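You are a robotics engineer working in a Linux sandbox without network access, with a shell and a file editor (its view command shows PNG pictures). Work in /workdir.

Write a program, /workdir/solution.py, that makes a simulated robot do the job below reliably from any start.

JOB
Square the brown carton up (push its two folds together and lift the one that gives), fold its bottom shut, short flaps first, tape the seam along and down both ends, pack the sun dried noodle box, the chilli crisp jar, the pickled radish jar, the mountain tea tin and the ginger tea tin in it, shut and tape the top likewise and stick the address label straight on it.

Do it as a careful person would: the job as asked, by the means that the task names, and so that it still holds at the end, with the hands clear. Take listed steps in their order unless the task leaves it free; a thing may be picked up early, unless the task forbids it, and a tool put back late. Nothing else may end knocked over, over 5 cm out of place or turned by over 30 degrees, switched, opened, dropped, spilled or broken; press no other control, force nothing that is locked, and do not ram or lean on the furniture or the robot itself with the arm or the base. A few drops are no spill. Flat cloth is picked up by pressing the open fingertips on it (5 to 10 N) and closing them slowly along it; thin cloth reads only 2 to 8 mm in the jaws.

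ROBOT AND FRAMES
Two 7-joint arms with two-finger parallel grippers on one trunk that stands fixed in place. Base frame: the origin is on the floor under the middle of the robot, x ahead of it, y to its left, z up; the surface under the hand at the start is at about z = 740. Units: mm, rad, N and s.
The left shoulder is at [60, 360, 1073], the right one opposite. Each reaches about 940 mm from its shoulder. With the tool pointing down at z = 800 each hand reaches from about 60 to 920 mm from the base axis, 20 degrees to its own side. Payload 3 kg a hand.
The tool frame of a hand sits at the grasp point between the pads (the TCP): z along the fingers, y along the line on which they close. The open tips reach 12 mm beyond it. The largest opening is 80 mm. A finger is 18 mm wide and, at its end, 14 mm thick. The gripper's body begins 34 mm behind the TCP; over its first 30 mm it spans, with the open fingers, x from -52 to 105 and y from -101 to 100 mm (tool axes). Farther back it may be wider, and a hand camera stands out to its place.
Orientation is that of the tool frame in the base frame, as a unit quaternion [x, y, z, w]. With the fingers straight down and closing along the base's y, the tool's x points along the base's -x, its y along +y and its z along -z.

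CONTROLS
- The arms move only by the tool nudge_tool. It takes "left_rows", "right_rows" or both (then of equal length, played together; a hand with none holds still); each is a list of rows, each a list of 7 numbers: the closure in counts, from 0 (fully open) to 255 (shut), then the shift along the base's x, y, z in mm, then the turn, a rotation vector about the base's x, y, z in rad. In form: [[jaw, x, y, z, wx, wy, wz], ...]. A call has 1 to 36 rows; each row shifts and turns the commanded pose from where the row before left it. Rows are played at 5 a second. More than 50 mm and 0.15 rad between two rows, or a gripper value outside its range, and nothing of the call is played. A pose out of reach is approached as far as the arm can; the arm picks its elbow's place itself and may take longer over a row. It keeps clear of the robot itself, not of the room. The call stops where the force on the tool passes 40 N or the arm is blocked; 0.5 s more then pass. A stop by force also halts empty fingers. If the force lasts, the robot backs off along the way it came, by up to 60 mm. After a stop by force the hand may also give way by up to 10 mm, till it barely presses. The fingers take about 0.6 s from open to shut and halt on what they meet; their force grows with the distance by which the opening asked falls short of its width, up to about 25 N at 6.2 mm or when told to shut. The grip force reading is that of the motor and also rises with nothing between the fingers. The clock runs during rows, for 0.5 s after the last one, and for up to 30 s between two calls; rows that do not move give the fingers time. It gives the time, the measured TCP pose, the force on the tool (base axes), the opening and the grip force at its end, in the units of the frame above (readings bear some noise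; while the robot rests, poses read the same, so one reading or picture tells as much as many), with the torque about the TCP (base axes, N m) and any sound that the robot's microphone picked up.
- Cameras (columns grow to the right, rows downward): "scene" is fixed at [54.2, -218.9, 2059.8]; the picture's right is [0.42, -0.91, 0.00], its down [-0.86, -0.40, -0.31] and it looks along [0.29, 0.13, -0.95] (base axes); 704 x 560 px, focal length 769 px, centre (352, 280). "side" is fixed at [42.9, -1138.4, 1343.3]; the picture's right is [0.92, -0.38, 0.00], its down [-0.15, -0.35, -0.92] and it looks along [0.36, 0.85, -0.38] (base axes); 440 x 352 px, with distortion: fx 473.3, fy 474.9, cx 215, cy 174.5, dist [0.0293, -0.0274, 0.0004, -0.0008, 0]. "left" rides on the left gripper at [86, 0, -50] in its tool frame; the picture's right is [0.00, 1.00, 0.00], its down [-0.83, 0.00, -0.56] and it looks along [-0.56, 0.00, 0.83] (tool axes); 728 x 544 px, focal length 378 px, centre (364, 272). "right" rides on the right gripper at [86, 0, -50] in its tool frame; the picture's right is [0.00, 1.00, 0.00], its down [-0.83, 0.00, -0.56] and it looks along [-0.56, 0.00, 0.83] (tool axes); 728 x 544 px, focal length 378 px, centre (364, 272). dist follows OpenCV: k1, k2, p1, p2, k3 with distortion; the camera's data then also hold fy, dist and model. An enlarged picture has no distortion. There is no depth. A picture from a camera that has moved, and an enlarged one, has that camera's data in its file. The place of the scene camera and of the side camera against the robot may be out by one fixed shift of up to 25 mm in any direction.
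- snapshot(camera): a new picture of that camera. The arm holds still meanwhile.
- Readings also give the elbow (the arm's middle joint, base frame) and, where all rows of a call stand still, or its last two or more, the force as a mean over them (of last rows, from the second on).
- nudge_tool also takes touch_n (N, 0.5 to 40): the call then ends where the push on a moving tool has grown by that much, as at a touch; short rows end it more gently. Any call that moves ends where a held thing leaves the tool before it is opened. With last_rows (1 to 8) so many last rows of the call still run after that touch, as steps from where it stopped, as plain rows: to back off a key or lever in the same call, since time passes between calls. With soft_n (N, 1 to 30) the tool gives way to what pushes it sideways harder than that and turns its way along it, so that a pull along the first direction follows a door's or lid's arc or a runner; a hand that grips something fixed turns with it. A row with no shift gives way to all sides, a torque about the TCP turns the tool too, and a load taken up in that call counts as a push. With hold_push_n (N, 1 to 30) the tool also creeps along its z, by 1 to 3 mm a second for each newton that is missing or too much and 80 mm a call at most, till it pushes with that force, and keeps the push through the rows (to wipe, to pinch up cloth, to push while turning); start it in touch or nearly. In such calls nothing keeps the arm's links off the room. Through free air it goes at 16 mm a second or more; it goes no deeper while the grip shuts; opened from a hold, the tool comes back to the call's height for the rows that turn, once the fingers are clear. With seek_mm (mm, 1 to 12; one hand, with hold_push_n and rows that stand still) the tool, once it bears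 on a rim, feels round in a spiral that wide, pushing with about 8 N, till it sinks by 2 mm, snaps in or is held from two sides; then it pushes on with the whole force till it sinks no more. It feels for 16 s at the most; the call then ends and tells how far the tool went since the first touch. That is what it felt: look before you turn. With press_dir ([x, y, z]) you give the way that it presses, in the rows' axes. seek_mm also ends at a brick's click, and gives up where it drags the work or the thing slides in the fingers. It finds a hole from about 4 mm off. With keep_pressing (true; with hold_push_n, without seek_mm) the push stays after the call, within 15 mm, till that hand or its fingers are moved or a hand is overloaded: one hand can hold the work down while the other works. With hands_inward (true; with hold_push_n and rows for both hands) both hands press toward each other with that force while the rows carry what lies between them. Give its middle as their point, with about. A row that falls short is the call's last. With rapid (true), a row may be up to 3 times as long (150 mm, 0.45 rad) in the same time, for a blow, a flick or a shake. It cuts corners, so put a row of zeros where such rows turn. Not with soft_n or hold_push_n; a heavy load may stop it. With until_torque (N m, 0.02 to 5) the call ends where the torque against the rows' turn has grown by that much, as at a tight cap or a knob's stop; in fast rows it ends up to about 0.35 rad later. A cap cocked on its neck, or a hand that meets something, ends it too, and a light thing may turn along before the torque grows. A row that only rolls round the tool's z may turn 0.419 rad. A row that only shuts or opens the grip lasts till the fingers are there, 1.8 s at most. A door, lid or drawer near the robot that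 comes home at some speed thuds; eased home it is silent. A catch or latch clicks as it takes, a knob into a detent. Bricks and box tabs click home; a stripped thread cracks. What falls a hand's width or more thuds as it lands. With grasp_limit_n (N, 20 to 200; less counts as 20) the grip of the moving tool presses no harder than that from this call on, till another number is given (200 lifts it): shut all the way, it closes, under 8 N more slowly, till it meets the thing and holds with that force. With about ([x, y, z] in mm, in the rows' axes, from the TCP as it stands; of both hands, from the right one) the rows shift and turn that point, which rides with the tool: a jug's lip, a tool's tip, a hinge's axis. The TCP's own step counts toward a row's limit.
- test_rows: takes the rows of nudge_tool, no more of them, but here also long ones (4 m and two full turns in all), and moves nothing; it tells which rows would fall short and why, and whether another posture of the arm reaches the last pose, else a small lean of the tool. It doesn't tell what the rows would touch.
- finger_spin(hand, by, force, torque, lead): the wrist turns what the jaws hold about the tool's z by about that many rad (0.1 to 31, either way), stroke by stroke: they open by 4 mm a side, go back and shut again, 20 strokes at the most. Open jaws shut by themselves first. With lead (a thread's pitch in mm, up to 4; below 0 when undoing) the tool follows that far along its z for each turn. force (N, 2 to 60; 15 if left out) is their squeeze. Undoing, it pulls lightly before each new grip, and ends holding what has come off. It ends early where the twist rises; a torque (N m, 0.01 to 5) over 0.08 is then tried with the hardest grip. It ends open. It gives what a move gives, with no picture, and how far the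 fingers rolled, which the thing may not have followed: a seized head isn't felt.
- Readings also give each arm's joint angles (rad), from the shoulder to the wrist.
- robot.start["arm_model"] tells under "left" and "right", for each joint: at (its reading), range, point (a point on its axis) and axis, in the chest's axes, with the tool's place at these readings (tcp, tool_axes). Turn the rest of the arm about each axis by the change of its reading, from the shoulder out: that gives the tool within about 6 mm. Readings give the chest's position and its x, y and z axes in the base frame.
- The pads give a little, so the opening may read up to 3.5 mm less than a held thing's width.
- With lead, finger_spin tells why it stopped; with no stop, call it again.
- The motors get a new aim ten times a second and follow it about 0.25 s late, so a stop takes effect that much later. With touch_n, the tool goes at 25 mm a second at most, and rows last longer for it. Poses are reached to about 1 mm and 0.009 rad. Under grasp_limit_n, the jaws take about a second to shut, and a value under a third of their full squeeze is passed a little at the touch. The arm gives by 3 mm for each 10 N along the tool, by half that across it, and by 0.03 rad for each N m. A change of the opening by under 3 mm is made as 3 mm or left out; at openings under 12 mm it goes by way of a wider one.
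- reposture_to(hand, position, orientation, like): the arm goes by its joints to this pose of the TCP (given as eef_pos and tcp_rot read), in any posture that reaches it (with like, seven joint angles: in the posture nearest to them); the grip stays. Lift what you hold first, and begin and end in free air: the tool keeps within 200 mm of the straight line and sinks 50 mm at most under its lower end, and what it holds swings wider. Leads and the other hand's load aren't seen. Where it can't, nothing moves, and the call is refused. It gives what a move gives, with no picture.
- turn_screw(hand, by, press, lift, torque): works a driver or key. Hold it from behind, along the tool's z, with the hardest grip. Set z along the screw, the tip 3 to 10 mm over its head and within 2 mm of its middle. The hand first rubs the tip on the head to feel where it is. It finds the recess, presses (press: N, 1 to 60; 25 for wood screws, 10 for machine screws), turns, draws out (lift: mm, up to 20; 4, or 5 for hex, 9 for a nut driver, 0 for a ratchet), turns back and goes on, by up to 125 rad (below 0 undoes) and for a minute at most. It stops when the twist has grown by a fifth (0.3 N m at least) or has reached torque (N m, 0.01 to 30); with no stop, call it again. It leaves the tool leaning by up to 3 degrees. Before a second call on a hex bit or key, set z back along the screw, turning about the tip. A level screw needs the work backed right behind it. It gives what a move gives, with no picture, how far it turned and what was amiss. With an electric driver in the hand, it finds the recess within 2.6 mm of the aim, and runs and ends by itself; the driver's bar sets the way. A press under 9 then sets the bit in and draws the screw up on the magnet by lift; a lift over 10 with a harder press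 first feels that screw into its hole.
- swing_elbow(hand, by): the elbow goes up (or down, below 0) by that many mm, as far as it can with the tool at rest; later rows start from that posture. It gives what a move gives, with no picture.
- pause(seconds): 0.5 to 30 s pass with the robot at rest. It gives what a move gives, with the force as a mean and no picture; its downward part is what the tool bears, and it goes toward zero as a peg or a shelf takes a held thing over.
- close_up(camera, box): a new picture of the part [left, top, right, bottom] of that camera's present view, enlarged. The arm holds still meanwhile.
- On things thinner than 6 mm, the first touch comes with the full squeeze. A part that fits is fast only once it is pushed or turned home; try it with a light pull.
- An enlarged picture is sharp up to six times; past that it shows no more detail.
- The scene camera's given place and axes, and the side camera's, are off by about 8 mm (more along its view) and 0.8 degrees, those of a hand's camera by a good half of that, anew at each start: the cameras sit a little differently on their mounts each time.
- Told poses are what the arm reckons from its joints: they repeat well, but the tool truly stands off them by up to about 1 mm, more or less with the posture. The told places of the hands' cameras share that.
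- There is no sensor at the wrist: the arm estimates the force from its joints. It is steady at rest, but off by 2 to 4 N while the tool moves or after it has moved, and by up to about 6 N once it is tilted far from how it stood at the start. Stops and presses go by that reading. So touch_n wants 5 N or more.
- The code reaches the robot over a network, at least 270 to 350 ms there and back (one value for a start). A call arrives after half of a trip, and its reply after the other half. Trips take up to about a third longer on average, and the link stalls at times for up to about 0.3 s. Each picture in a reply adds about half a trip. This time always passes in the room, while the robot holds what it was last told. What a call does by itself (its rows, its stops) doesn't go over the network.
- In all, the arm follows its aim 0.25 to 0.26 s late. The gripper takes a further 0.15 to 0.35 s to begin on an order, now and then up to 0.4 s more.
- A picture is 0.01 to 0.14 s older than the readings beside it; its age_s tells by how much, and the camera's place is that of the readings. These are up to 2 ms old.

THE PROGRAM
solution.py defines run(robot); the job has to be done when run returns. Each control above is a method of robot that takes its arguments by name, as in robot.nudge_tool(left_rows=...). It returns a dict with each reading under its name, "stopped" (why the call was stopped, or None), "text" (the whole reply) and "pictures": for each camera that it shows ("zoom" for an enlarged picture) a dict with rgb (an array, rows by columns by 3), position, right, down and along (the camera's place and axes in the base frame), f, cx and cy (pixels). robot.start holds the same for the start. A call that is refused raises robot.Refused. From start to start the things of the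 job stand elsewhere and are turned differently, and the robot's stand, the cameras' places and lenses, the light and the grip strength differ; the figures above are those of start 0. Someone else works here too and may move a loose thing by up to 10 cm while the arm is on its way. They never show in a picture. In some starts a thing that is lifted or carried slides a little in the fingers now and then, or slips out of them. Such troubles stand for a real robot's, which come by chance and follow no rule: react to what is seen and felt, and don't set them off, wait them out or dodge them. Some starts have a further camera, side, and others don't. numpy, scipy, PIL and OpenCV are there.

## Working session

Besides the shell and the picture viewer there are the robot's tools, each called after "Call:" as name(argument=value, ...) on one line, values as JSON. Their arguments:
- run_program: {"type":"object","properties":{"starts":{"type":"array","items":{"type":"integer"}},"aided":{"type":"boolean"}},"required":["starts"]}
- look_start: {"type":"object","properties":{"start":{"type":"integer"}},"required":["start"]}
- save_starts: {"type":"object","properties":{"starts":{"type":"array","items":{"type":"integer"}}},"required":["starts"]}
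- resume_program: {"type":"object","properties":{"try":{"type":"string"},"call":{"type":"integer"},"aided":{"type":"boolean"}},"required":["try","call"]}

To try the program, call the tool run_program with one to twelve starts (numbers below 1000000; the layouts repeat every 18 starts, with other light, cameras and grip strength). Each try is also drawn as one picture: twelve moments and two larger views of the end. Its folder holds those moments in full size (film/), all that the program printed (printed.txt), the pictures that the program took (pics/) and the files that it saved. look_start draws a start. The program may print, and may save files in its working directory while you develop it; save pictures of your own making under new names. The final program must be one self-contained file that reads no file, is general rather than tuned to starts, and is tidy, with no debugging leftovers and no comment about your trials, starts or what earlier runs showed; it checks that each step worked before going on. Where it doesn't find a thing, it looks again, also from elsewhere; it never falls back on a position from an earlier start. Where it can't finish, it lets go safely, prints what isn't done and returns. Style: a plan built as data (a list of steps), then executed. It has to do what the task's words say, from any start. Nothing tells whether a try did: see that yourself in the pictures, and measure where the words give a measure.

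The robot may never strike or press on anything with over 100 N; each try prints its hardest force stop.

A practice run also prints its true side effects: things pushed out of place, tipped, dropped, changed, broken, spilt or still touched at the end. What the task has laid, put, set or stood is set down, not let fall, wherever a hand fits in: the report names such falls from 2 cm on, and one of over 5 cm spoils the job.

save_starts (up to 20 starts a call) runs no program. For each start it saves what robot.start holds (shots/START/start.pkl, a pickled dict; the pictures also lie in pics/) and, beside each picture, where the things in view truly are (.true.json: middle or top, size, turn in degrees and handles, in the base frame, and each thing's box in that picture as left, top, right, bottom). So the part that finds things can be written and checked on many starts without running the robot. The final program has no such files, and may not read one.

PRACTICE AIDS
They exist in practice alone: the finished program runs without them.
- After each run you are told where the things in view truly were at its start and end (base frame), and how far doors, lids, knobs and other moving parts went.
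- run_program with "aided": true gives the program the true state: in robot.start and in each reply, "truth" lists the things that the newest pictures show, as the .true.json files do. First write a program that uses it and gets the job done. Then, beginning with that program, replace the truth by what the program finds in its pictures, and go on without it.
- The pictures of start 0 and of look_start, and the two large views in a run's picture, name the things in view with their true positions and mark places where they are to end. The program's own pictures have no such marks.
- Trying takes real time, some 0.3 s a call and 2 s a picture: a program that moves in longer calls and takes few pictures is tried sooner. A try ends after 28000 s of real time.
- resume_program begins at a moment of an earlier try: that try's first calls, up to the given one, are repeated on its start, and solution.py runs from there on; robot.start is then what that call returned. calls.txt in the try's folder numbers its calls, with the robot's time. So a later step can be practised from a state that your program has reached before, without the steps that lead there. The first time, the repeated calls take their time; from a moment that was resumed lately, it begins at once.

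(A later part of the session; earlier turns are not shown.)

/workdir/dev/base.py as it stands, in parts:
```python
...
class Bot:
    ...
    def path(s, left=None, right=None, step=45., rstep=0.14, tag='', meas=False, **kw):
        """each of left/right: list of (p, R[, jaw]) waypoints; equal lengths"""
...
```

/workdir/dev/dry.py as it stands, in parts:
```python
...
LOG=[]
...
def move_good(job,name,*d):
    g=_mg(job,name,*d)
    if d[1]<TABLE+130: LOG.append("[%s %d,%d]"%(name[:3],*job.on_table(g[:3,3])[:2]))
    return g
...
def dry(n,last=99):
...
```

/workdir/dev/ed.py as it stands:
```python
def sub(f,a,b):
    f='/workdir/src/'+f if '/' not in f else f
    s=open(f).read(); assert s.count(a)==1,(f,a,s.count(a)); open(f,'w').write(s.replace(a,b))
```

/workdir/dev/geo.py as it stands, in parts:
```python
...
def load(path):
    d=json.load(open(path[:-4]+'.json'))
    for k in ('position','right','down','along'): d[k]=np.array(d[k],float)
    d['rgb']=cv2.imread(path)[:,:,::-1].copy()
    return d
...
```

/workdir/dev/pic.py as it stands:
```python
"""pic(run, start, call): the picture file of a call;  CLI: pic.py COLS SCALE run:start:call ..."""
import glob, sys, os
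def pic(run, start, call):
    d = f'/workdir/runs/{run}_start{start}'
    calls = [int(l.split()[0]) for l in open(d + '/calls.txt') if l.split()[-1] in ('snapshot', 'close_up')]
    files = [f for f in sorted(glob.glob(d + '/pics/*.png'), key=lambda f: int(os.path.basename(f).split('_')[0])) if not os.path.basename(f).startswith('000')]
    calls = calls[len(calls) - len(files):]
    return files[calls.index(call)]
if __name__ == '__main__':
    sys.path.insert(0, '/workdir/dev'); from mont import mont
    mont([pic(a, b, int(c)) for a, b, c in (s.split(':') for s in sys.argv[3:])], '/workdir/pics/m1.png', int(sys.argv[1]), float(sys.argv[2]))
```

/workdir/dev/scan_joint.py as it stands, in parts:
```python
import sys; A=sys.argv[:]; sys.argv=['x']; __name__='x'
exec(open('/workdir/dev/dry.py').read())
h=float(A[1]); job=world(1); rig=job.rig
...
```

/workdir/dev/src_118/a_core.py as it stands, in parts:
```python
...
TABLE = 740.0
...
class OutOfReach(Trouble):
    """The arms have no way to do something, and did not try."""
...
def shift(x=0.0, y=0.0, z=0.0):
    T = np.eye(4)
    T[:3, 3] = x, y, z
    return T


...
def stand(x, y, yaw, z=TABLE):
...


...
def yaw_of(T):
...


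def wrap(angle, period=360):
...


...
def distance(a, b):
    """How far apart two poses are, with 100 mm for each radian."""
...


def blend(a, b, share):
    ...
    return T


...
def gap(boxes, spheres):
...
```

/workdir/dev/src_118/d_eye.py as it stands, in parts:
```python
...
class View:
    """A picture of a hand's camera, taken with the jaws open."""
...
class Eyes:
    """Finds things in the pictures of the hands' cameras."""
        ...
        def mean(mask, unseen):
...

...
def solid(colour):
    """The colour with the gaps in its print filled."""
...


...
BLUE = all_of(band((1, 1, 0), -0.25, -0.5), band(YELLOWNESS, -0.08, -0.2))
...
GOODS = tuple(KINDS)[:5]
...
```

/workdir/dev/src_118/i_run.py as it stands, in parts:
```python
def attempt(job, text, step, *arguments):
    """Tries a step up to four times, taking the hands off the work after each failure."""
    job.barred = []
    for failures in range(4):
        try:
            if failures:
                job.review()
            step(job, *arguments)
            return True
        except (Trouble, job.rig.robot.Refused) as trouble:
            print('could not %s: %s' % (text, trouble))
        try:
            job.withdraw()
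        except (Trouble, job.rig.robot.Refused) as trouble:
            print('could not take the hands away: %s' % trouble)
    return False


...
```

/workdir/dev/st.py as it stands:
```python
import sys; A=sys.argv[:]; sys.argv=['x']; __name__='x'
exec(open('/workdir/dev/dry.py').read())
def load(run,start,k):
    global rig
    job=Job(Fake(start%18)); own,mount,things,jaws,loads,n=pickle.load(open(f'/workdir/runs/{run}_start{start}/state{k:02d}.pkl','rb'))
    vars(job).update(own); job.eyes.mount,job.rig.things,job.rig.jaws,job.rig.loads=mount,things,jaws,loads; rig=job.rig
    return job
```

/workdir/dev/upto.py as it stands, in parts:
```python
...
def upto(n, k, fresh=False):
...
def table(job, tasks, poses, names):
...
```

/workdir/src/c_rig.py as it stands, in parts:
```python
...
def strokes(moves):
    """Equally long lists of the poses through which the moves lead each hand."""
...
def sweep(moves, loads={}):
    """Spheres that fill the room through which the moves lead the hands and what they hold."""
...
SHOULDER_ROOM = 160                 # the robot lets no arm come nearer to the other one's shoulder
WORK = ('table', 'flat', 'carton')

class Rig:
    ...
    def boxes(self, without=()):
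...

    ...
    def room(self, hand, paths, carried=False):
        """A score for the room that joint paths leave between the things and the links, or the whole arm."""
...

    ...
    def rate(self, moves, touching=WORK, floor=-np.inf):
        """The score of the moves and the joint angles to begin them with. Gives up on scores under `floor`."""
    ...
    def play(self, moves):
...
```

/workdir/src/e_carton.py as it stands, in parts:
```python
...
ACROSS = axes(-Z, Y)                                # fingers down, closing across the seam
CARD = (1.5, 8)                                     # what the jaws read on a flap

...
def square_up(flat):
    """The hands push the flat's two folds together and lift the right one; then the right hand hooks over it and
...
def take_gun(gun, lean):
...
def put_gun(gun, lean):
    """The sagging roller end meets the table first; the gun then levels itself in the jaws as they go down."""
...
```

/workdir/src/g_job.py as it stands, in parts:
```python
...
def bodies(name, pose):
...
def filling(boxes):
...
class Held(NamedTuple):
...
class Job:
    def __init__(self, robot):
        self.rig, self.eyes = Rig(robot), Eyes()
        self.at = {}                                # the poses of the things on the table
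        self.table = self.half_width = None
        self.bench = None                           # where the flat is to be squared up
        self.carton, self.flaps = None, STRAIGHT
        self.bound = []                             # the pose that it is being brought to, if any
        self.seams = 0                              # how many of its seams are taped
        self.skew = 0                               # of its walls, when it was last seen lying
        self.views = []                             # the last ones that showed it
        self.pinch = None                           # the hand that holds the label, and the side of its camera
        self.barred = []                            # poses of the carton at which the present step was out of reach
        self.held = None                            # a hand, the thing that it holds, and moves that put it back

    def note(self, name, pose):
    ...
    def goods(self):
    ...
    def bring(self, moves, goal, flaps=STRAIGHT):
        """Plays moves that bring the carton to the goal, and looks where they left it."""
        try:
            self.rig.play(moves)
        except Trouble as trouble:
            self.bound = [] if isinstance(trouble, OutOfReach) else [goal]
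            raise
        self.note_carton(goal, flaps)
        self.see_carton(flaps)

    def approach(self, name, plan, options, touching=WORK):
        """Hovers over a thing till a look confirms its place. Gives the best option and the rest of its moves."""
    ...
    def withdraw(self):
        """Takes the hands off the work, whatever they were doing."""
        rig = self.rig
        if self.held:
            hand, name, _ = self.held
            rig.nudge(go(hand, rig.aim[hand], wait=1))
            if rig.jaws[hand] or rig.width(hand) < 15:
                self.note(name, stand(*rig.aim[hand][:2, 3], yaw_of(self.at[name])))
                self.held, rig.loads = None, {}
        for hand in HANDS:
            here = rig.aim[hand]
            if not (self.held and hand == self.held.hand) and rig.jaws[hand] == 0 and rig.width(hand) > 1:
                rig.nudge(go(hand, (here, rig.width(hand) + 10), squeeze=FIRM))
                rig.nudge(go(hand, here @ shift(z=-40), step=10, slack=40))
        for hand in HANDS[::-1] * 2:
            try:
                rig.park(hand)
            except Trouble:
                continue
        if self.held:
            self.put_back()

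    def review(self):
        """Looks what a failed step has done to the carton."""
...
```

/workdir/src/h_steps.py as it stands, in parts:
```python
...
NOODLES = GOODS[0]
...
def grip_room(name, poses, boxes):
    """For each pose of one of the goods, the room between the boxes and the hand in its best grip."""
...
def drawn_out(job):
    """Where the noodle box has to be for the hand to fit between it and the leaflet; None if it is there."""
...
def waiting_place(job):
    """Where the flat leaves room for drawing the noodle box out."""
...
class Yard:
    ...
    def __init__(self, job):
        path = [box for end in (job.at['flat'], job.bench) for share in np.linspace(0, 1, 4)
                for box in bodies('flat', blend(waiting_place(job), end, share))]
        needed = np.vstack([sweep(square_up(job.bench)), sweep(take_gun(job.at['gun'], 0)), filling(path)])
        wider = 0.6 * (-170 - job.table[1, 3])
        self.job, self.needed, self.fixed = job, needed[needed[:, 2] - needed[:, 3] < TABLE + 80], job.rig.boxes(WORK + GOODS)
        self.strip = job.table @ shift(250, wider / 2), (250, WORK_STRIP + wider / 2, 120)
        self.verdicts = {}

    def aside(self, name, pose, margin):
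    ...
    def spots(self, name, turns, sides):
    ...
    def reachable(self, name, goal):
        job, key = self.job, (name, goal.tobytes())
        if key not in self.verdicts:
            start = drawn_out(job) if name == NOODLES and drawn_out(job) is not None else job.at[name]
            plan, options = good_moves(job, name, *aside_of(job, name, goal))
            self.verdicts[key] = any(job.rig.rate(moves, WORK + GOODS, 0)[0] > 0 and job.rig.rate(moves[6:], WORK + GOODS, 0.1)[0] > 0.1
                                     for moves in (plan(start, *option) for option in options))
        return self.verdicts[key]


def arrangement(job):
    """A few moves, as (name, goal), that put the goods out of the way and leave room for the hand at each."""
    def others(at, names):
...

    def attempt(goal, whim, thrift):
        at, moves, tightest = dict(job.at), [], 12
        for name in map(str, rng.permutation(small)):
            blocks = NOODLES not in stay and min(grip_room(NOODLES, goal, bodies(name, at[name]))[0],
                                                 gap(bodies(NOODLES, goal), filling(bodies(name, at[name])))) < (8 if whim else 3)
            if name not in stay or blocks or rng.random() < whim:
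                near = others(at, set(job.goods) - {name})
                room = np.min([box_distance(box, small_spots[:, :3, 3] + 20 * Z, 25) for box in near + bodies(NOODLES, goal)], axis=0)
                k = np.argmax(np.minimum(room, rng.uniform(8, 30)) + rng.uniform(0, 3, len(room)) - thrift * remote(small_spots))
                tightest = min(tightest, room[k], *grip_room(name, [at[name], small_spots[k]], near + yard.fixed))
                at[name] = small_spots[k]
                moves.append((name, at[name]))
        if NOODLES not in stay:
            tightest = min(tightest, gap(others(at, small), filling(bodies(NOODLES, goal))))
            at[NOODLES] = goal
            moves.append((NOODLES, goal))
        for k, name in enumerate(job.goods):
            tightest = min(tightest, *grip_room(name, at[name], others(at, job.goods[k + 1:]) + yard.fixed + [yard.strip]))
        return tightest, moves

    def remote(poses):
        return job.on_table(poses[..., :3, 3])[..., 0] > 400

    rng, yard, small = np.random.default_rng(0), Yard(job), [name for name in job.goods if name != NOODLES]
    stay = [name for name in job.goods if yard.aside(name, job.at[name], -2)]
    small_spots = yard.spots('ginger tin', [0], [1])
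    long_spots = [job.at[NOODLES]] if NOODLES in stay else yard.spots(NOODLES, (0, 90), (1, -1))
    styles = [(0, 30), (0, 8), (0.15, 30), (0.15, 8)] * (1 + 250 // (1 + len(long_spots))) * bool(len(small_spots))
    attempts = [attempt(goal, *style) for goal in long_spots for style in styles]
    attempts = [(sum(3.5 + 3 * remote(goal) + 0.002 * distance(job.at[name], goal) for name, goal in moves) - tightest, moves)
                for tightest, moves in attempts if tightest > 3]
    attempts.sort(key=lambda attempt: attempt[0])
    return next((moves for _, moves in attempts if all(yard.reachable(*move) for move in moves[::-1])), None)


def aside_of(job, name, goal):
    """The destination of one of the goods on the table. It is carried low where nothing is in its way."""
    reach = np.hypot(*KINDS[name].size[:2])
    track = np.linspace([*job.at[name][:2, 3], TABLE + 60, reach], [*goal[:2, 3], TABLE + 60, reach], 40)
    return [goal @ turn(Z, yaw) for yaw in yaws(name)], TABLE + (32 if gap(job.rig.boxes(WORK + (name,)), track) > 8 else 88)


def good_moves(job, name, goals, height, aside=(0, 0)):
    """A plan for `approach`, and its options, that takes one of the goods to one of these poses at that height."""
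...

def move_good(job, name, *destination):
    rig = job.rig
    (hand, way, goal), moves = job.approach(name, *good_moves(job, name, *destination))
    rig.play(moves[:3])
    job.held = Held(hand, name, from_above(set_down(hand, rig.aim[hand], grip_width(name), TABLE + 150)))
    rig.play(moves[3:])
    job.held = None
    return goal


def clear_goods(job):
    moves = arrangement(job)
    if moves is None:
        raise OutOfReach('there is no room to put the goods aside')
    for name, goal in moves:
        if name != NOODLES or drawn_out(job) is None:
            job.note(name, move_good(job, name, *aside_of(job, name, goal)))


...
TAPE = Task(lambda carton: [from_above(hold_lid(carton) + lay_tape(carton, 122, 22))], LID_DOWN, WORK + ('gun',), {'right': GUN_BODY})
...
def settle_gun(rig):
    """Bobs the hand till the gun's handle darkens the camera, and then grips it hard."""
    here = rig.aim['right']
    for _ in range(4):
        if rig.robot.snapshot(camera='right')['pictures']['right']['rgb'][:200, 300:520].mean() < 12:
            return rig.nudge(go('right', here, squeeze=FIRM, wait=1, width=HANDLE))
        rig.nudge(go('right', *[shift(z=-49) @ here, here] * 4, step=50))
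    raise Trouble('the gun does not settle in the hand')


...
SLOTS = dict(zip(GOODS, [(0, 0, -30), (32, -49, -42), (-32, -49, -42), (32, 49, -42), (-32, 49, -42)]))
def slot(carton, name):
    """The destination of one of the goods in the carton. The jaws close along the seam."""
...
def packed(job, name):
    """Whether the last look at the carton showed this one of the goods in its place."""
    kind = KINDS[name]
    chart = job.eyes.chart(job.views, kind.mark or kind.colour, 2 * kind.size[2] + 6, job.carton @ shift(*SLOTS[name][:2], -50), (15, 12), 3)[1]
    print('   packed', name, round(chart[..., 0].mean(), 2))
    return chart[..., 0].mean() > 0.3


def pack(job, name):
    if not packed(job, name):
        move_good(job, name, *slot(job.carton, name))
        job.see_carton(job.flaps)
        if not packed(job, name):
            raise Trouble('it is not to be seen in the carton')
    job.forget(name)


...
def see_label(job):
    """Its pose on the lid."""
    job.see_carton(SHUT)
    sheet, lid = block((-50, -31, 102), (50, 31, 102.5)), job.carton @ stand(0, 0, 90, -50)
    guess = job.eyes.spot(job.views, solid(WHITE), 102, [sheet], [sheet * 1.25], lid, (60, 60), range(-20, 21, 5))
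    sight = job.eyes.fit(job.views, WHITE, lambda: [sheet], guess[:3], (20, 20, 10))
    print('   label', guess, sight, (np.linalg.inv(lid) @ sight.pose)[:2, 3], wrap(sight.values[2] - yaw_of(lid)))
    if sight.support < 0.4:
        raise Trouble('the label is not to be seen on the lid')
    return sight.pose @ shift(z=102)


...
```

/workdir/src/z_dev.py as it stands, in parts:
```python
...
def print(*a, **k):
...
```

View /workdir/pics/m1.png

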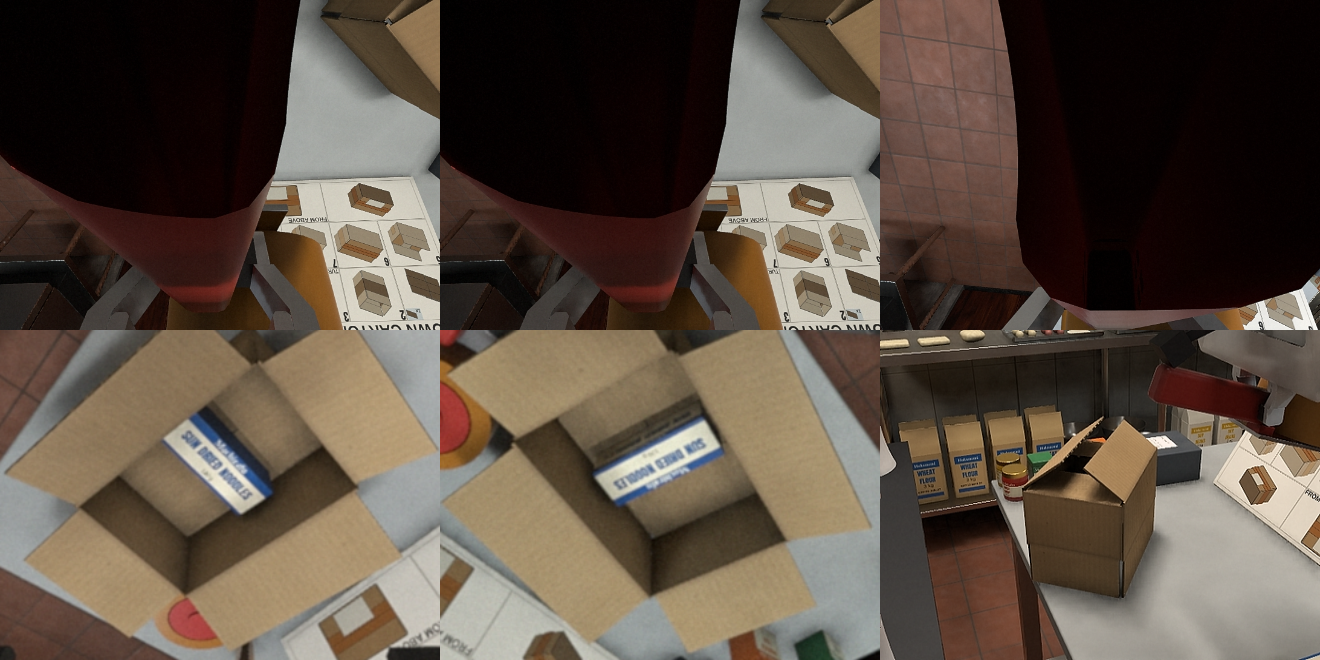

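```bash
cd /workdir; cat > /tmp/u1.py <<'E'
exec(open('/workdir/dev/upto.py').read())
job=load(120,136,14)
for k,p in job.at.items(): print(k,p[:2,3],round(yaw_of(p)))
print(job.carton[:2,3],yaw_of(job.carton),job.flaps)
name=NOODLES
plan,options=good_moves(job,name,*slot(job.carton,name))
for o in options:
    m=plan(job.at[name],*o); print(o[:2],round(yaw_of(o[2])),round(job.rig.rate(m,WORK+(name,))[0],2),round(job.rig.rate(m,WORK+GOODS)[0],2),{n:round(gap(b,sweep(m)),1) for n,b in job.rig.things.items() if gap(b,sweep(m))<12})
for k in (2,3,6,7,12):
    j=load(120,136,k); print(k,{n:(p[:2,3].round().tolist(),round(yaw_of(p))) for n,p in j.at.items() if n in (NOODLES,'radish jar')})
import glob
for f in sorted(glob.glob('/workdir/runs/1[12]*/pics/*_right.png')):
    if os.path.getsize(f)<420000:
        im=cv2.imread(f); d=(im[:200].mean(2)<20).mean()
        if d>0.15: print(f[14:27],round(d,2),end='; ')
E
OMP_NUM_THREADS=1 python3 /tmp/u1.py; grep -h "track" runs/120_start136/log.txt
```

```text
leaflet [ 652.4 -223.6] 2
gun [ 511.  -429.8] -1
label [603.2 124. ] -1
noodle box [432.9 131.5] -86
chilli jar [292.6  95.5] 90
radish jar [502.6 135.6] 30
mountain tin [312.1 156.3] -38
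ginger tin [292.6  35.5] 0
[ 420.4 -208.8] -1.8900906834862279 (np.float64(72.63011150869423), np.float64(71.25301913890647), np.float64(69.0119383220336), np.float64(66.22077291484153))
('left', (0, 0)) -2 -0.13 0.36 {'noodle box': np.float64(-11.0), 'radish jar': np.float64(-3.1), 'carton': np.float64(-51.0)}
('right', (0, 0)) -2 -0.13 0.14 {'noodle box': np.float64(-11.0), 'radish jar': np.float64(-3.1), 'carton': np.float64(-51.0)}
('left', (-180, 0)) 178 -20.51 -20.51 {'noodle box': np.float64(-11.0), 'radish jar': np.float64(-3.1), 'carton': np.float64(-51.0)}
('right', (-180, 0)) 178 -0.13 0.3 {'noodle box': np.float64(-11.0), 'radish jar': np.float64(-3.1), 'carton': np.float64(-51.0)}
('left', (0, 0)) 178 -0.13 0.39 {'noodle box': np.float64(-11.0), 'radish jar': np.float64(-3.1), 'carton': np.float64(-51.0)}
('right', (0, 0)) 178 -0.13 0.03 {'noodle box': np.float64(-11.0), 'radish jar': np.float64(-3.1), 'carton': np.float64(-51.0)}
('left', (-180, 0)) -2 -0.13 0.12 {'noodle box': np.float64(-11.0), 'radish jar': np.float64(-3.1), 'carton': np.float64(-51.0)}
('right', (-180, 0)) -2 -0.13 0.3 {'noodle box': np.float64(-11.0), 'radish jar': np.float64(-3.1), 'carton': np.float64(-51.0)}
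2 {'noodle box': ([474.0, 42.0], 8), 'radish jar': ([485.0, 147.0], 0)}
3 {'noodle box': ([383.0, 116.0], -90), 'radish jar': ([503.0, 136.0], 30)}
6 {'noodle box': ([383.0, 116.0], -90), 'radish jar': ([503.0, 136.0], 30)}
7 {'noodle box': ([433.0, 131.0], -86), 'radish jar': ([503.0, 136.0], 30)}
12 {'noodle box': ([433.0, 131.0], -86), 'radish jar': ([503.0, 136.0], 30)}
118_start110/ 0.7; 118_start115/ 0.73; 118_start115/ 0.75; 119_start126/ 0.77; 119_start126/ 0.77; 159 track: flat moved 13
217 track: noodle box moved 60
```

```bash
cd /workdir; grep -h " carton \[" runs/11[389]*/log.txt runs/120*/log.txt | grep -o " s0\.[0-9]*" | sort | uniq -c | head -14 | tr '\n' ' '; echo; grep -h "^   label" runs/1[012]*/log.txt | grep -o "support=.*" | sed 's/support=np.float64(//' | awk '{printf "%.2f %s | ", $1, substr($NF,1,5)}'; echo; grep -h "track" runs/11[389]*/log.txt runs/120*/log.txt | grep -o "[a-z]* unseen" | sort | uniq -c;  python3 - <<'E'
import sys,glob,re; sys.path.insert(0,'/workdir/dev')
from pic import pic
import cv2,numpy as np
for d in sorted(glob.glob('/workdir/runs/11[89]*')+glob.glob('/workdir/runs/120*')):
    r,s=d.split('/')[-1].split('_start')
    sn=[int(l.split()[0]) for l in open(d+'/calls.txt') if 'snapshot' in l]
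    held=[int(l.split()[0])+1 for l in open(d+'/log.txt') if re.match(r'\s*\d+ r \[.* 10\d\d\] F.* w2[123]$',l)]
    print(s,[round((cv2.imread(pic(r,s,c))[:150].mean(2)<20).mean(),2).item() for c in sn if c in held][:5],end=' ')
E
echo; awk '/== 22 /,0' runs/120_start135/log.txt | grep -B6 -A30 "^could" | grep -v "w[0-9]* \[" | cut -c1-130;  awk '/== 16 /,/== 17/' runs/120_start135/log.txt | grep -B3 "^could" | cut -c1-130
```

```text
      2  s0.29       1  s0.30       2  s0.31       1  s0.32       5  s0.35       1  s0.38       2  s0.40       2  s0.41       1  s0.43       1  s0.44       2  s0.47       2  s0.49       1  s0.51       1  s0.54 
1.00 0.066 | 1.00 -0.02 | 1.00 -0.18 | 1.00 -0.18 | 1.00 0.823 | 1.00 0.685 | 0.78 0.812 | 0.82 0.728 | 1.00 0.396 | 1.00 0.494 | 1.00 -0.02 | 1.00 0.303 | 1.00 0.801 | 1.00 0.705 | 1.00 0.472 | 1.00 0.571 | 1.00 -0.19 | 1.00 -0.23 | 1.00 0.608 | 1.00 0.644 | 
    133 box unseen
     21 gun unseen
      1 tin unseen
109 [0.76, 0.76] 110 [0.7] 112 [0.79, 0.79] 113 [0.78, 0.78] 115 [0.76, 0.77] 126 [0.78, 0.78] 128 [0.71, 0.71] 129 [0.71, 0.71] 132 [0.71] 134 [0.67, 0.67, 0.67, 0.67, 0.67] 135 [0.78, 0.78] 136 [0.79] 137 [0.79] 
802 r [ 507 -442 1090] F[-2  2 -1] w80
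803 r [ 507 -442  919] F[-2  0 -1] w80
805 r [ 511 -442  824] F[-3  2 -1] w50
806 r [ 510 -442  769] F[ 0 -1 -1] w50
807 r [ 510 -443  769] F[-1 -1 -1] w22
808 r [ 510 -442  824] F[ 0 -1 -1] w14 stopped in row 6 (right hand): the held thing left the tool; the commanded pose is now the 
could not tape the top: stopped in row 6 (right hand): the held thing left the tool; the commanded pose is now the measured one
   at {'l': ([310.0, 550.0, 1170.0], 80.0), 'r': ([510.0, -442.0, 824.0], 14.0)}
809 SNAP 
810 r [ 510 -442  824] F[ 0 -1 -1] w24
811 r [ 510 -442  865] F[-2  0  0] w24
812 r [ 510 -443 1090] F[-1 -2 -2] w24
816 l [ 318  -78 1137] F[ 1  0 -2] w80
821 r [ 317 -315 1137] F[ 1  1 -1] w80
822 carton [ 416.5 -196.5   -1.8] -> [ 416.8 -196.8   -1.7  -88.3  -88.3  -34.8  -35.2] s0.93 
825 r [ 512 -444 1090] F[-3  2 -2] w80
826 r [ 511 -443  918] F[-1 -1  0] w80
827 track: gun moved 13
828 r [ 512 -443 1090] F[-1  0 -2] w80
830 r [ 504 -452 1090] F[-1  0  0] w80
831 r [ 504 -453  919] F[-1  0 -1] w80
833 r [ 505 -452  824] F[-2  2 -3] w50
834 r [ 505 -452  768] F[-1 -1  0] w50
835 r [ 504 -452  768] F[-1 -1  0] w22
836 r [ 505 -453  869] F[ 0 -1 -7] w22
838 r [ 505 -453 1089] F[ 0  0 -6] w22
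840 r [ 505 -453 1090] F[ 0  0 -5] w22
595 l [340 144 798] F[ 1 -1 -1] w49
596 l [340 144 801] F[ 1  0 -3] w49
597 l [340 144 859] F[ 0  0 -2] w30 stopped in row 4 (left hand): the held thing left the tool; the commanded pose is now the meas
could not pack the radish jar: stopped in row 4 (left hand): the held thing left the tool; the commanded pose is now the measured 
```

```bash
cd /workdir; python3 - <<'E'
exec(open('/workdir/dev/ed.py').read())
sub('c_rig.py',"WORK = ('table', 'flat', 'carton')","GROUND = ('table', 'flat')\nWORK = GROUND + ('carton',)")
sub('h_steps.py',"""        path = [box for end in (job.at['flat'], job.bench) for share in np.linspace(0, 1, 4)
                for box in bodies('flat', blend(waiting_place(job), end, share))]
        needed = np.vstack([sweep(square_up(job.bench)), sweep(take_gun(job.at['gun'], 0)), filling(path)])
        wider = 0.6 * (-170 - job.table[1, 3])
        self.job, self.needed, self.fixed = job, needed[needed[:, 2] - needed[:, 3] < TABLE + 80], job.rig.boxes(WORK + GOODS)
""","""        needed = sweep(take_gun(job.at['gun'], 0))
        if 'flat' in job.at:
            path = [box for end in (job.at['flat'], job.bench) for share in np.linspace(0, 1, 4)
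                    for box in bodies('flat', blend(waiting_place(job), end, share))]
            needed = np.vstack([needed, sweep(square_up(job.bench)), filling(path)])
        wider = 0.6 * (-170 - job.table[1, 3])
        self.job, self.needed, self.fixed = job, needed[needed[:, 2] - needed[:, 3] < TABLE + 80], job.rig.boxes(GROUND + GOODS)
""")
sub('h_steps.py',"""            self.verdicts[key] = any(job.rig.rate(moves, WORK + GOODS, 0)[0] > 0 and job.rig.rate(moves[6:], WORK + GOODS, 0.1)[0] > 0.1
                                     for moves in (plan(start, *option) for option in options))
""","""            self.verdicts[key] = any(job.rig.rate(moves, GROUND + GOODS, 0)[0] > 0
                                     and job.rig.rate(moves[6:], GROUND + GOODS, 0.1)[0] > 0.1
                                     for moves in (plan(start, *option) for option in options))
""")
sub('h_steps.py',"""            blocks = NOODLES not in stay and min(grip_room(NOODLES, goal, bodies(name, at[name]))[0],
                                                 gap(""","""            blocks = NOODLES in astray and min(grip_room(NOODLES, goal, bodies(name, at[name]))[0],
                                               gap(""")
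sub('h_steps.py',"if name not in stay or blocks","if name in astray or blocks")
sub('h_steps.py',"        if NOODLES not in stay:\n","        if NOODLES in astray:\n")
sub('h_steps.py',"""        for k, name in enumerate(job.goods):
            tightest = min(tightest, *grip_room(name, at[name], others(at, job.goods[k + 1:]) + yard.fixed + [yard.strip]))
        return tightest, moves
""","""        return min(tightest, room_in_turn(at)), moves
""")
sub('h_steps.py',"""    def attempt(goal, whim, thrift):""","""    def room_in_turn(at):
        return min([grip_room(name, at[name], others(at, job.goods[k + 1:]) + yard.fixed + [yard.strip])[0]
                    for k, name in enumerate(job.goods)], default=np.inf)

    def draft(goal, whim, thrift):""")
sub('h_steps.py',"""    stay = [name for name in job.goods if yard.aside(name, job.at[name], -2)]
""","""    astray = [name for name in job.goods if not yard.aside(name, job.at[name], -2)]
    if not astray and room_in_turn(job.at) > 3:
        return []
""")
sub('h_steps.py',"[job.at[NOODLES]] if NOODLES in stay else yard.spots(NOODLES, (0, 90), (1, -1))","yard.spots(NOODLES, (0, 90), (1, -1)) if NOODLES in astray else [None]")
sub('h_steps.py',"""    attempts = [attempt(goal, *style) for goal in long_spots for style in styles]
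    attempts = [(sum(3.5 + 3 * remote(goal) + 0.002 * distance(job.at[name], goal) for name, goal in moves) - tightest, moves)
                for tightest, moves in attempts if tightest > 3]
    attempts.sort(key=lambda attempt: attempt[0])
    return next((moves for _, moves in attempts if""","""    drafts = [draft(goal, *style) for goal in long_spots for style in styles]
    drafts = [(sum(3.5 + 3 * remote(goal) + 0.002 * distance(job.at[name], goal) for name, goal in moves) - tightest, moves)
              for tightest, moves in drafts if tightest > 3]
    drafts.sort(key=lambda costed: costed[0])
    return next((moves for _, moves in drafts if""")
sub('h_steps.py',"gap(job.rig.boxes(WORK + (name,)), track)","gap(job.rig.boxes(GROUND + (name,)), track)")
sub('h_steps.py',"""def move_good(job, name, *destination):
    rig = job.rig
    (hand, way, goal), moves = job.approach(name, *good_moves(job, name, *destination))""","""def move_good(job, name, destination, touching=GROUND):
    rig = job.rig
    (hand, way, goal), moves = job.approach(name, *good_moves(job, name, *destination), touching)""")
sub('h_steps.py',"""def clear_goods(job):
    moves = arrangement(job)
    if moves is None:
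        raise OutOfReach('there is no room to put the goods aside')
    for name, goal in moves:
        if name != NOODLES or drawn_out(job) is None:
            job.note(name, move_good(job, name, *aside_of(job, name, goal)))""","""def clear_goods(job, insist=True):
    moves = arrangement(job)
    if moves is None and insist:
        raise OutOfReach('there is no room to put the goods aside')
    for name, goal in moves or ():
        if name != NOODLES or drawn_out(job) is None:
            job.note(name, move_good(job, name, aside_of(job, name, goal)))""")
sub('h_steps.py',"move_good(job, name, *slot(job.carton, name))","move_good(job, name, slot(job.carton, name), WORK)")
sub('h_steps.py',"if rig.robot.snapshot(camera='right')['pictures']['right']['rgb'][:200, 300:520].mean() < 12:",
 "if (rig.robot.snapshot(camera='right')['pictures']['right']['rgb'][:150].mean(2) < 25).mean() > share:")
sub('h_steps.py',"""    here = rig.aim['right']
    for _ in range(4):""","""    here = rig.aim['right']
    for share in (0.6, 0.55, 0.5, 0.45):""")
sub('h_steps.py',"""    chart = job.eyes.chart(job.views, kind.mark or kind.colour, 2 * kind.size[2] + 6, job.carton @ shift(*SLOTS[name][:2], -50), (15, 12), 3)[1]
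    print('   packed', name, round(chart[..., 0].mean(), 2))
    return chart[..., 0].mean() > 0.3""","""    floor = job.carton @ shift(*SLOTS[name][:2], -44)
    chart = job.eyes.chart(job.views, kind.mark or kind.colour, 2 * kind.size[2], floor, (15, 21 if kind.mark else 12), 3)[1]
    return chart[..., 0].mean() > (0.1 if kind.mark else 0.4)""")
sub('h_steps.py',"""    print('   label', guess, sight, (np.linalg.inv(lid) @ sight.pose)[:2, 3], wrap(sight.values[2] - yaw_of(lid)))
""","")
sub('h_steps.py',"""    rig.play(moves)
    rig.loads, job.held = TAPE.loads, Held('right', 'gun', put_gun(job.at['gun'], lean))
""","""    rig.play(moves[:3])
    rig.loads, job.held = TAPE.loads, Held('right', 'gun', put_gun(job.homes.setdefault(seam, job.at['gun']), lean))
    rig.play(moves[3:])
""")
sub('g_job.py',"        self.skew = 0 ","        self.homes = {}                             # for each seam, where the gun lay when it was taken\n        self.skew = 0 ")
sub('e_carton.py',"CARD = (1.5, 8) ","CARD = (1.1, 8) ")
sub('i_run.py','''    """Tries a step up to four times, taking the hands off the work after each failure."""
    job.barred = []
    for failures in range(4):
        try:
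            if failures:
                job.review()
''','''    """Tries a step up to four times. After a failure it takes the hands off the work, looks at it anew and, if the
    arms found no way, makes room."""
    job.barred, cramped = [], False
    for failures in range(4):
        try:
            if failures:
                job.review()
            if cramped and job.bench is not None:
                clear_goods(job, insist=False)
''')
sub('i_run.py',"""            print('could not %s: %s' % (text, trouble))
""","""            print('could not %s: %s' % (text, trouble))
            cramped = isinstance(trouble, OutOfReach)
""")
sub('/workdir/dev/dry.py',"if d[1]<TABLE+130","if d[0][1]<TABLE+130")
E
grep -n "self.note(name, stand" src/g_job.py
cat > /tmp/u1.py <<'E'
exec(open('/workdir/dev/upto.py').read())
job=load(120,136,14); t=time.time()
clear_goods(job,False); print(LOG,time.time()-t)
for n in GOODS: pack(job,n)
print(LOG)
E
OMP_NUM_THREADS=1 python3 /tmp/u1.py
```

```text
258:                self.note(name, stand(*rig.aim[hand][:2, 3], yaw_of(self.at[name])))Traceback (most recent call last):
  File "/tmp/u1.py", line 3, in <module>
    clear_goods(job,False); print(LOG,time.time()-t)
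    ~~~~~~~~~~~^^^^^^^^^^^
  File "<string>", line 1666, in clear_goods
  File "<string>", line 1627, in arrangement
  File "<string>", line 1606, in draft
  File "<string>", line 1172, in bodies
ValueError: matmul: Input operand 0 does not have enough dimensions (has 0, gufunc core with signature (n?,k),(k,m?)->(n?,m?) requires 1)
```

```bash
cd /workdir; python3 - <<'E'
exec(open('/workdir/dev/ed.py').read())
sub('h_steps.py',"""        at, moves, tightest = dict(job.at), [], 12
""","""        at, moves, tightest, coming = dict(job.at), [], 12, [] if goal is None else bodies(NOODLES, goal)
""")
sub('h_steps.py',"""            blocks = NOODLES in astray and min(grip_room(NOODLES, goal, bodies(name, at[name]))[0],
                                               gap(bodies(NOODLES, goal), filling(bodies(name, at[name])))) < (8 if whim else 3)
""","""            own = bodies(name, at[name])
            blocks = coming and min(grip_room(NOODLES, goal, own)[0], gap(coming, filling(own))) < (8 if whim else 3)
""")
sub('h_steps.py',"near + bodies(NOODLES, goal)]","near + coming]")
sub('h_steps.py',"""        if NOODLES in astray:
            tightest = min(tightest, gap(others(at, small), filling(bodies(NOODLES, goal))))""","""        if coming:
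            tightest = min(tightest, gap(others(at, small), filling(coming)))""")
sub('g_job.py',"hand, name, _ = self.held","hand, name, way_back = self.held")
sub('g_job.py',"self.note(name, stand(*rig.aim[hand][:2, 3], yaw_of(self.at[name])))","self.note(name, shift(*(rig.aim[hand] - strokes(way_back)[hand][0])[:2, 3]) @ self.at[name])")
E
OMP_NUM_THREADS=1 python3 /tmp/u1.py
cat > /tmp/u2.py <<'E'
exec(open('/workdir/dev/off.py').read())
import re
for d in sorted(glob.glob('/workdir/runs/11[389]*')):
    L=open(d+'/log.txt').read(); m=re.search(r'== (\d+) pack the noodle box \(call (\d+)',L)
    if not m: continue
    cs=sorted(int(f[-7:-4]) for f in glob.glob(d+'/see???.pkl')); n=int(m[2]); out=[]
    for c in [c for c in cs if c<=n][-1:]+[c for c in cs if c>n][:1]:
        mount,raw,guess,s,T=pickle.load(open(d+'/see%03d.pkl'%c,'rb')); e=Eyes(); e.mount=mount
        V=[View(h,{**p,'rgb':cv2.imdecode(p['rgb'],1)}) for h,p in raw]
        out.append(round(e.chart(V,solid(BLUE),40,stand(*s[0][:3],TABLE+6),(15,21),3)[1][...,0].mean().item(),2))
    print(d[-12:],out,end='; ')
E
OMP_NUM_THREADS=1 python3 /tmp/u2.py
```

```text
['0.47', '[rad 252,256]'] 3.6181480884552
['0.47', '[rad 252,256]', '0.36', '@420,-208,-2', '0.33', '@420,-208,-2', '0.50', '@420,-208,-2', '0.44', '@420,-208,-2', '0.34', '@420,-208,-2']
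/113_start72 [0.0, 0.0]; /113_start73 [0.0, 0.39]; /113_start75 [0.0, 0.0]; /113_start76 [0.0, 0.52]; /113_start78 [0.0, 0.48]; /113_start81 [0.0, 0.0]; /113_start85 [0.0, 0.0]; 118_start109 [0.0, 0.69]; 118_start110 [0.0, 0.62]; 118_start112 [0.0, 0.51]; 118_start113 [0.0, 0.54]; 118_start115 [0.0, 0.58]; 119_start126 [0.0, 0.36]; 119_start128 [0.0, 0.61]; 119_start129 [0.0, 0.65]; 
```

```bash
cd /workdir; rm -rf runs/11[34]*/see*.pkl; python3 dev/mk.py - 99; python3 -c "import ast;ast.parse(open('solution.py').read())"; python3 -m pyflakes solution.py 2>/dev/null | head
```

```text
(no output)
```

Call:
run_program(starts=[138,139,140,143])

```text
start 138: the program ran to its end; ended at 2071 s after 862 calls; force stops 0; side effects: none; picture: runs/121_start138/film.png
truly, at the start (base frame, mm): brown carton middle [454.0, -47.0, 742.0], turned -93.0 degrees; sun dried noodle box middle [678.0, -17.0, 760.0], turned -92.0 degrees; brown carton inside top [412.0, -45.0, 813.0], turned -93.0 degrees; chilli crisp jar middle [314.0, 168.0, 772.0], turned -27.0 degrees; pickled radish jar middle [418.0, 141.0, 772.0], turned -104.0 degrees; mountain tea tin middle [547.0, 214.0, 774.0], turned 84.0 degrees; ginger tea tin middle [434.0, 217.0, 774.0], turned -166.0 degrees; address label middle [659.0, 151.0, 815.0], turned -85.0 degrees; brown carton back top flap middle [530.0, -191.0, 751.0], turned to 0.0 degrees (shut 90.0, open 0.0); brown carton right top flap middle [525.0, -221.0, 744.0], turned to -0.0 degrees (shut 90.0, open 0.0); brown carton back wall middle [447.0, -187.0, 751.0], turned to 178.0 degrees (shut 90.0, open 0.0); brown carton front top flap middle [538.0, -52.0, 742.0], turned to 0.0 degrees (shut 90.0, open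 0.0); carton leaflet middle [824.0, -150.0, 873.0], turned -90.0 degrees; brown carton left top flap middle [536.0, -21.0, 748.0], turned to 0.0 degrees (shut 90.0, open 0.0); brown carton right wall middle [445.0, -217.0, 744.0], turned to 2.0 degrees (shut 90.0, open 0.0); brown carton left wall middle [456.0, -17.0, 748.0], turned to 2.0 degrees (shut 90.0, open 0.0)
truly, at the end (base frame, mm): brown carton middle [468.0, -179.0, 790.0], turned -109.0 degrees; sun dried noodle box middle [402.0, -153.0, 763.0], turned -20.0 degrees; brown carton inside top [400.0, -156.0, 748.0], turned -109.0 degrees; chilli crisp jar middle [413.0, -211.0, 779.0], turned -47.0 degrees; pickled radish jar middle [354.0, -190.0, 779.0], turned -64.0 degrees; mountain tea tin middle [448.0, -121.0, 781.0], turned -20.0 degrees; ginger tea tin middle [387.0, -97.0, 781.0], turned 161.0 degrees; address label middle [432.0, -165.0, 840.0], turned 161.0 degrees
truly, parts that move: brown carton back top flap turns from 90 (shut) to 0 (open) degrees: 0 at the start, -129.9 to 90.3 on the way, 90.2 at the end; brown carton right top flap turns from 90 (shut) to 0 (open) degrees: -0 at the start, -140.4 to 102.9 on the way, 89.9 at the end; brown carton back wall turns from 90 (shut) to 0 (open) degrees: 178 at the start, 45 to 178 on the way, 88.3 at the end; brown carton front top flap turns from 90 (shut) to 0 (open) degrees: 0 at the start, -130.8 to 90.3 on the way, 90.2 at the end; brown carton left top flap turns from 90 (shut) to 0 (open) degrees: 0 at the start, -139.3 to 103.1 on the way, 89.9 at the end; brown carton right wall turns from 90 (shut) to 0 (open) degrees: 2 at the start, 2 to 135 on the way, 91.7 at the end; brown carton left wall turns from 90 (shut) to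 0 (open) degrees: 2 at the start, 2 to 135 on the way, 91.7 at the end; brown carton back bottom flap turns from 90 (shut) to 0 (open) degrees: 0 at the start, -1.8 to 90.3 on the way, 90 at the end
862 == end (call 862)

start 139: the program ran to its end; ended at 2396 s after 1016 calls; force stops 0; side effects: none; picture: runs/121_start139/film.png
truly, at the start (base frame, mm): brown carton middle [402.0, -131.0, 742.0], turned -76.0 degrees; sun dried noodle box middle [630.0, -60.0, 760.0], turned -90.0 degrees; brown carton inside top [361.0, -142.0, 813.0], turned -76.0 degrees; chilli crisp jar middle [332.0, 138.0, 772.0], turned -99.0 degrees; pickled radish jar middle [329.0, 39.0, 772.0], turned 91.0 degrees; mountain tea tin middle [403.0, 63.0, 774.0], turned 83.0 degrees; ginger tea tin middle [481.0, 43.0, 774.0], turned -121.0 degrees; address label middle [608.0, 106.0, 815.0], turned -87.0 degrees; label feeder middle [641.0, 107.0, 777.0], turned -87.0 degrees; carton leaflet middle [774.0, -200.0, 873.0], turned -90.0 degrees; brown carton back top flap middle [518.0, -246.0, 751.0], turned to 0.0 degrees (shut 90.0, open 0.0); red tape gun middle [492.0, -420.0, 769.0], turned 13.0 degrees; brown carton back wall middle [437.0, -267.0, 751.0], turned to 178.0 degrees (shut 90.0, open 0.0); brown carton right wall middle [445.0, -296.0, 744.0], turned to 2.0 degrees (shut 90.0, open 0.0); brown carton front top flap middle [483.0, -110.0, 742.0], turned to 0.0 degrees (shut 90.0, open 0.0); brown carton left top flap middle [472.0, -82.0, 748.0], turned to 0.0 degrees (shut 90.0, open 0.0)
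truly, at the end (base frame, mm): brown carton middle [487.0, -252.0, 790.0], turned -100.0 degrees; sun dried noodle box middle [416.0, -239.0, 763.0], turned -10.0 degrees; brown carton inside top [416.0, -240.0, 748.0], turned -100.0 degrees; chilli crisp jar middle [440.0, -292.0, 779.0], turned -79.0 degrees; pickled radish jar middle [376.0, -280.0, 779.0], turned 82.0 degrees; mountain tea tin middle [457.0, -198.0, 781.0], turned 80.0 degrees; ginger tea tin middle [390.0, -186.0, 781.0], turned -99.0 degrees; address label middle [448.0, -246.0, 840.0], turned -9.0 degrees; brown carton right top flap middle [405.0, -305.0, 834.0], turned to 89.8 degrees (shut 90.0, open 0.0); brown carton right wall middle [399.0, -340.0, 790.0], turned to 90.5 degrees (shut 90.0, open 0.0)
truly, parts that move: brown carton back top flap turns from 90 (shut) to 0 (open) degrees: 0 at the start, -128.9 to 90.3 on the way, 90.2 at the end; brown carton back wall turns from 90 (shut) to 0 (open) degrees: 178 at the start, 45 to 178 on the way, 89.5 at the end; brown carton right wall turns from 90 (shut) to 0 (open) degrees: 2 at the start, 2 to 135 on the way, 90.5 at the end; brown carton front top flap turns from 90 (shut) to 0 (open) degrees: 0 at the start, -130.1 to 90.1 on the way, 90.1 at the end; brown carton left top flap turns from 90 (shut) to 0 (open) degrees: 0 at the start, -140.4 to 102.8 on the way, 89.8 at the end; brown carton back bottom flap turns from 90 (shut) to 0 (open) degrees: 0 at the start, -1.5 to 90.3 on the way, 90 at the end; brown carton left bottom flap turns from 90 (shut) to 0 (open) degrees: 0 at the start, 0 to 111 on the way, 89.7 at the end; brown carton front bottom flap turns from 90 (shut) to 0 (open) degrees: 0 at the start, -1 to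 90.4 on the way, 90 at the end
843 could not tape the top: stopped in row 6 (left hand): the arm was blocked (arm near the other arm); the commanded pose is now the 
1015 == end (call 1015)

start 140: the program ran to its end; ended at 2022 s after 863 calls; force stops 0; side effects: none; picture: runs/121_start140/film.png
truly, at the start (base frame, mm): brown carton middle [455.0, -125.0, 742.0], turned -92.0 degrees; sun dried noodle box middle [676.0, -59.0, 760.0], turned -90.0 degrees; brown carton inside top [413.0, -124.0, 813.0], turned -92.0 degrees; chilli crisp jar middle [393.0, 141.0, 772.0], turned 33.0 degrees; pickled radish jar middle [411.0, 38.0, 772.0], turned 15.0 degrees; mountain tea tin middle [510.0, 140.0, 774.0], turned -99.0 degrees; ginger tea tin middle [528.0, 65.0, 774.0], turned -175.0 degrees; address label middle [652.0, 106.0, 815.0], turned -90.0 degrees; brown carton back top flap middle [533.0, -269.0, 751.0], turned to 0.0 degrees (shut 90.0, open 0.0); brown carton back wall middle [449.0, -265.0, 751.0], turned to 178.0 degrees (shut 90.0, open 0.0); brown carton right top flap middle [528.0, -299.0, 744.0], turned to -0.0 degrees (shut 90.0, open 0.0); brown carton right wall middle [448.0, -296.0, 744.0], turned to 2.0 degrees (shut 90.0, open 0.0); brown carton front top flap middle [539.0, -129.0, 742.0], turned to 0.0 degrees (shut 90.0, open 0.0); brown carton left top flap middle [537.0, -99.0, 748.0], turned to 0.0 degrees (shut 90.0, open 0.0); red tape gun middle [513.0, -430.0, 769.0], turned -4.0 degrees; brown carton back bottom flap middle [366.0, -262.0, 751.0], turned to 0.0 degrees (shut 90.0, open 0.0)
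truly, at the end (base frame, mm): brown carton middle [495.0, -200.0, 790.0], turned -91.0 degrees; sun dried noodle box middle [423.0, -198.0, 763.0], turned 178.0 degrees; brown carton inside top [424.0, -199.0, 748.0], turned -91.0 degrees; chilli crisp jar middle [453.0, -247.0, 779.0], turned -29.0 degrees; pickled radish jar middle [390.0, -247.0, 779.0], turned 44.0 degrees; mountain tea tin middle [456.0, -151.0, 781.0], turned -92.0 degrees; ginger tea tin middle [392.0, -148.0, 781.0], turned 178.0 degrees; address label middle [456.0, -197.0, 840.0], turned 179.0 degrees
truly, parts that move: brown carton back top flap turns from 90 (shut) to 0 (open) degrees: 0 at the start, -130.3 to 90.4 on the way, 90.2 at the end; brown carton back wall turns from 90 (shut) to 0 (open) degrees: 178 at the start, 45 to 178 on the way, 89.3 at the end; brown carton right top flap turns from 90 (shut) to 0 (open) degrees: -0 at the start, -140.9 to 103.4 on the way, 89.9 at the end; brown carton right wall turns from 90 (shut) to 0 (open) degrees: 2 at the start, 2 to 135 on the way, 90.7 at the end; brown carton front top flap turns from 90 (shut) to 0 (open) degrees: 0 at the start, -129.3 to 90.4 on the way, 90.3 at the end; brown carton left top flap turns from 90 (shut) to 0 (open) degrees: 0 at the start, -139.7 to 104.3 on the way, 89.9 at the end; brown carton back bottom flap turns from 90 (shut) to 0 (open) degrees: 0 at the start, -1.8 to 90.4 on the way, 90 at the end; brown carton front bottom flap turns from 90 (shut) to 0 (open) degrees: 0 at the start, -0.1 to 90.4 on the way, 90 at the end
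863 == end (call 863)

start 143: the program ran to its end; ended at 2261 s after 971 calls; force stops 0; side effects: none; picture: runs/121_start143/film.png
truly, at the start (base frame, mm): brown carton middle [572.0, -195.0, 742.0], turned -87.0 degrees; sun dried noodle box middle [723.0, -184.0, 760.0], turned -90.0 degrees; brown carton inside top [530.0, -197.0, 813.0], turned -87.0 degrees; chilli crisp jar middle [460.0, 46.0, 772.0], turned -82.0 degrees; pickled radish jar middle [402.0, -114.0, 772.0], turned -179.0 degrees; mountain tea tin middle [572.0, 29.0, 774.0], turned 26.0 degrees; ginger tea tin middle [535.0, -49.0, 774.0], turned -79.0 degrees; address label middle [712.0, 4.0, 815.0], turned -82.0 degrees; brown carton back bottom flap middle [495.0, -339.0, 751.0], turned to 0.0 degrees (shut 90.0, open 0.0); brown carton back wall middle [579.0, -335.0, 751.0], turned to 178.0 degrees (shut 90.0, open 0.0); brown carton right bottom flap middle [501.0, -369.0, 744.0], turned to -0.0 degrees (shut 90.0, open 0.0); brown carton right wall middle [581.0, -365.0, 744.0], turned to 2.0 degrees (shut 90.0, open 0.0); brown carton back top flap middle [663.0, -330.0, 751.0], turned to 0.0 degrees (shut 90.0, open 0.0); red tape gun middle [588.0, -514.0, 769.0], turned 2.0 degrees; label feeder middle [745.0, 9.0, 777.0], turned -82.0 degrees; brown carton front bottom flap middle [488.0, -199.0, 742.0], turned to 0.0 degrees (shut 90.0, open 0.0)
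truly, at the end (base frame, mm): brown carton middle [503.0, -272.0, 790.0], turned -127.0 degrees; sun dried noodle box middle [446.0, -227.0, 763.0], turned 143.0 degrees; brown carton inside top [446.0, -230.0, 748.0], turned -127.0 degrees; chilli crisp jar middle [442.0, -287.0, 779.0], turned -118.0 degrees; pickled radish jar middle [391.0, -246.0, 779.0], turned 53.0 degrees; mountain tea tin middle [503.0, -210.0, 781.0], turned -36.0 degrees; ginger tea tin middle [451.0, -171.0, 781.0], turned -126.0 degrees; address label middle [471.0, -251.0, 842.0], turned 143.0 degrees; brown carton right top flap middle [408.0, -282.0, 834.0], turned to 89.9 degrees (shut 90.0, open 0.0)
truly, parts that move: brown carton back bottom flap turns from 90 (shut) to 0 (open) degrees: 0 at the start, -1.8 to 90.3 on the way, 90 at the end; brown carton back wall turns from 90 (shut) to 0 (open) degrees: 178 at the start, 45.1 to 178 on the way, 88.7 at the end; brown carton right bottom flap turns from 90 (shut) to 0 (open) degrees: -0 at the start, -0 to 110.7 on the way, 89.7 at the end; brown carton right wall turns from 90 (shut) to 0 (open) degrees: 2 at the start, 2 to 134.9 on the way, 91.3 at the end; brown carton back top flap turns from 90 (shut) to 0 (open) degrees: 0 at the start, -129.2 to 90.4 on the way, 90.2 at the end; brown carton front bottom flap turns from 90 (shut) to 0 (open) degrees: 0 at the start, -0.5 to 90.4 on the way, 90 at the end; brown carton left bottom flap turns from 90 (shut) to 0 (open) degrees: 0 at the start, 0 to 113.9 on the way, 89.7 at the end; brown carton left wall turns from 90 (shut) to 0 (open) degrees: 2 at the start, 2 to 134.9 on the way, 91.3 at the end
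87 could not put the goods aside: stopped in row 8 (left hand): the held thing left the tool; the commanded pose is now the measured 
971 == end (call 971)
```

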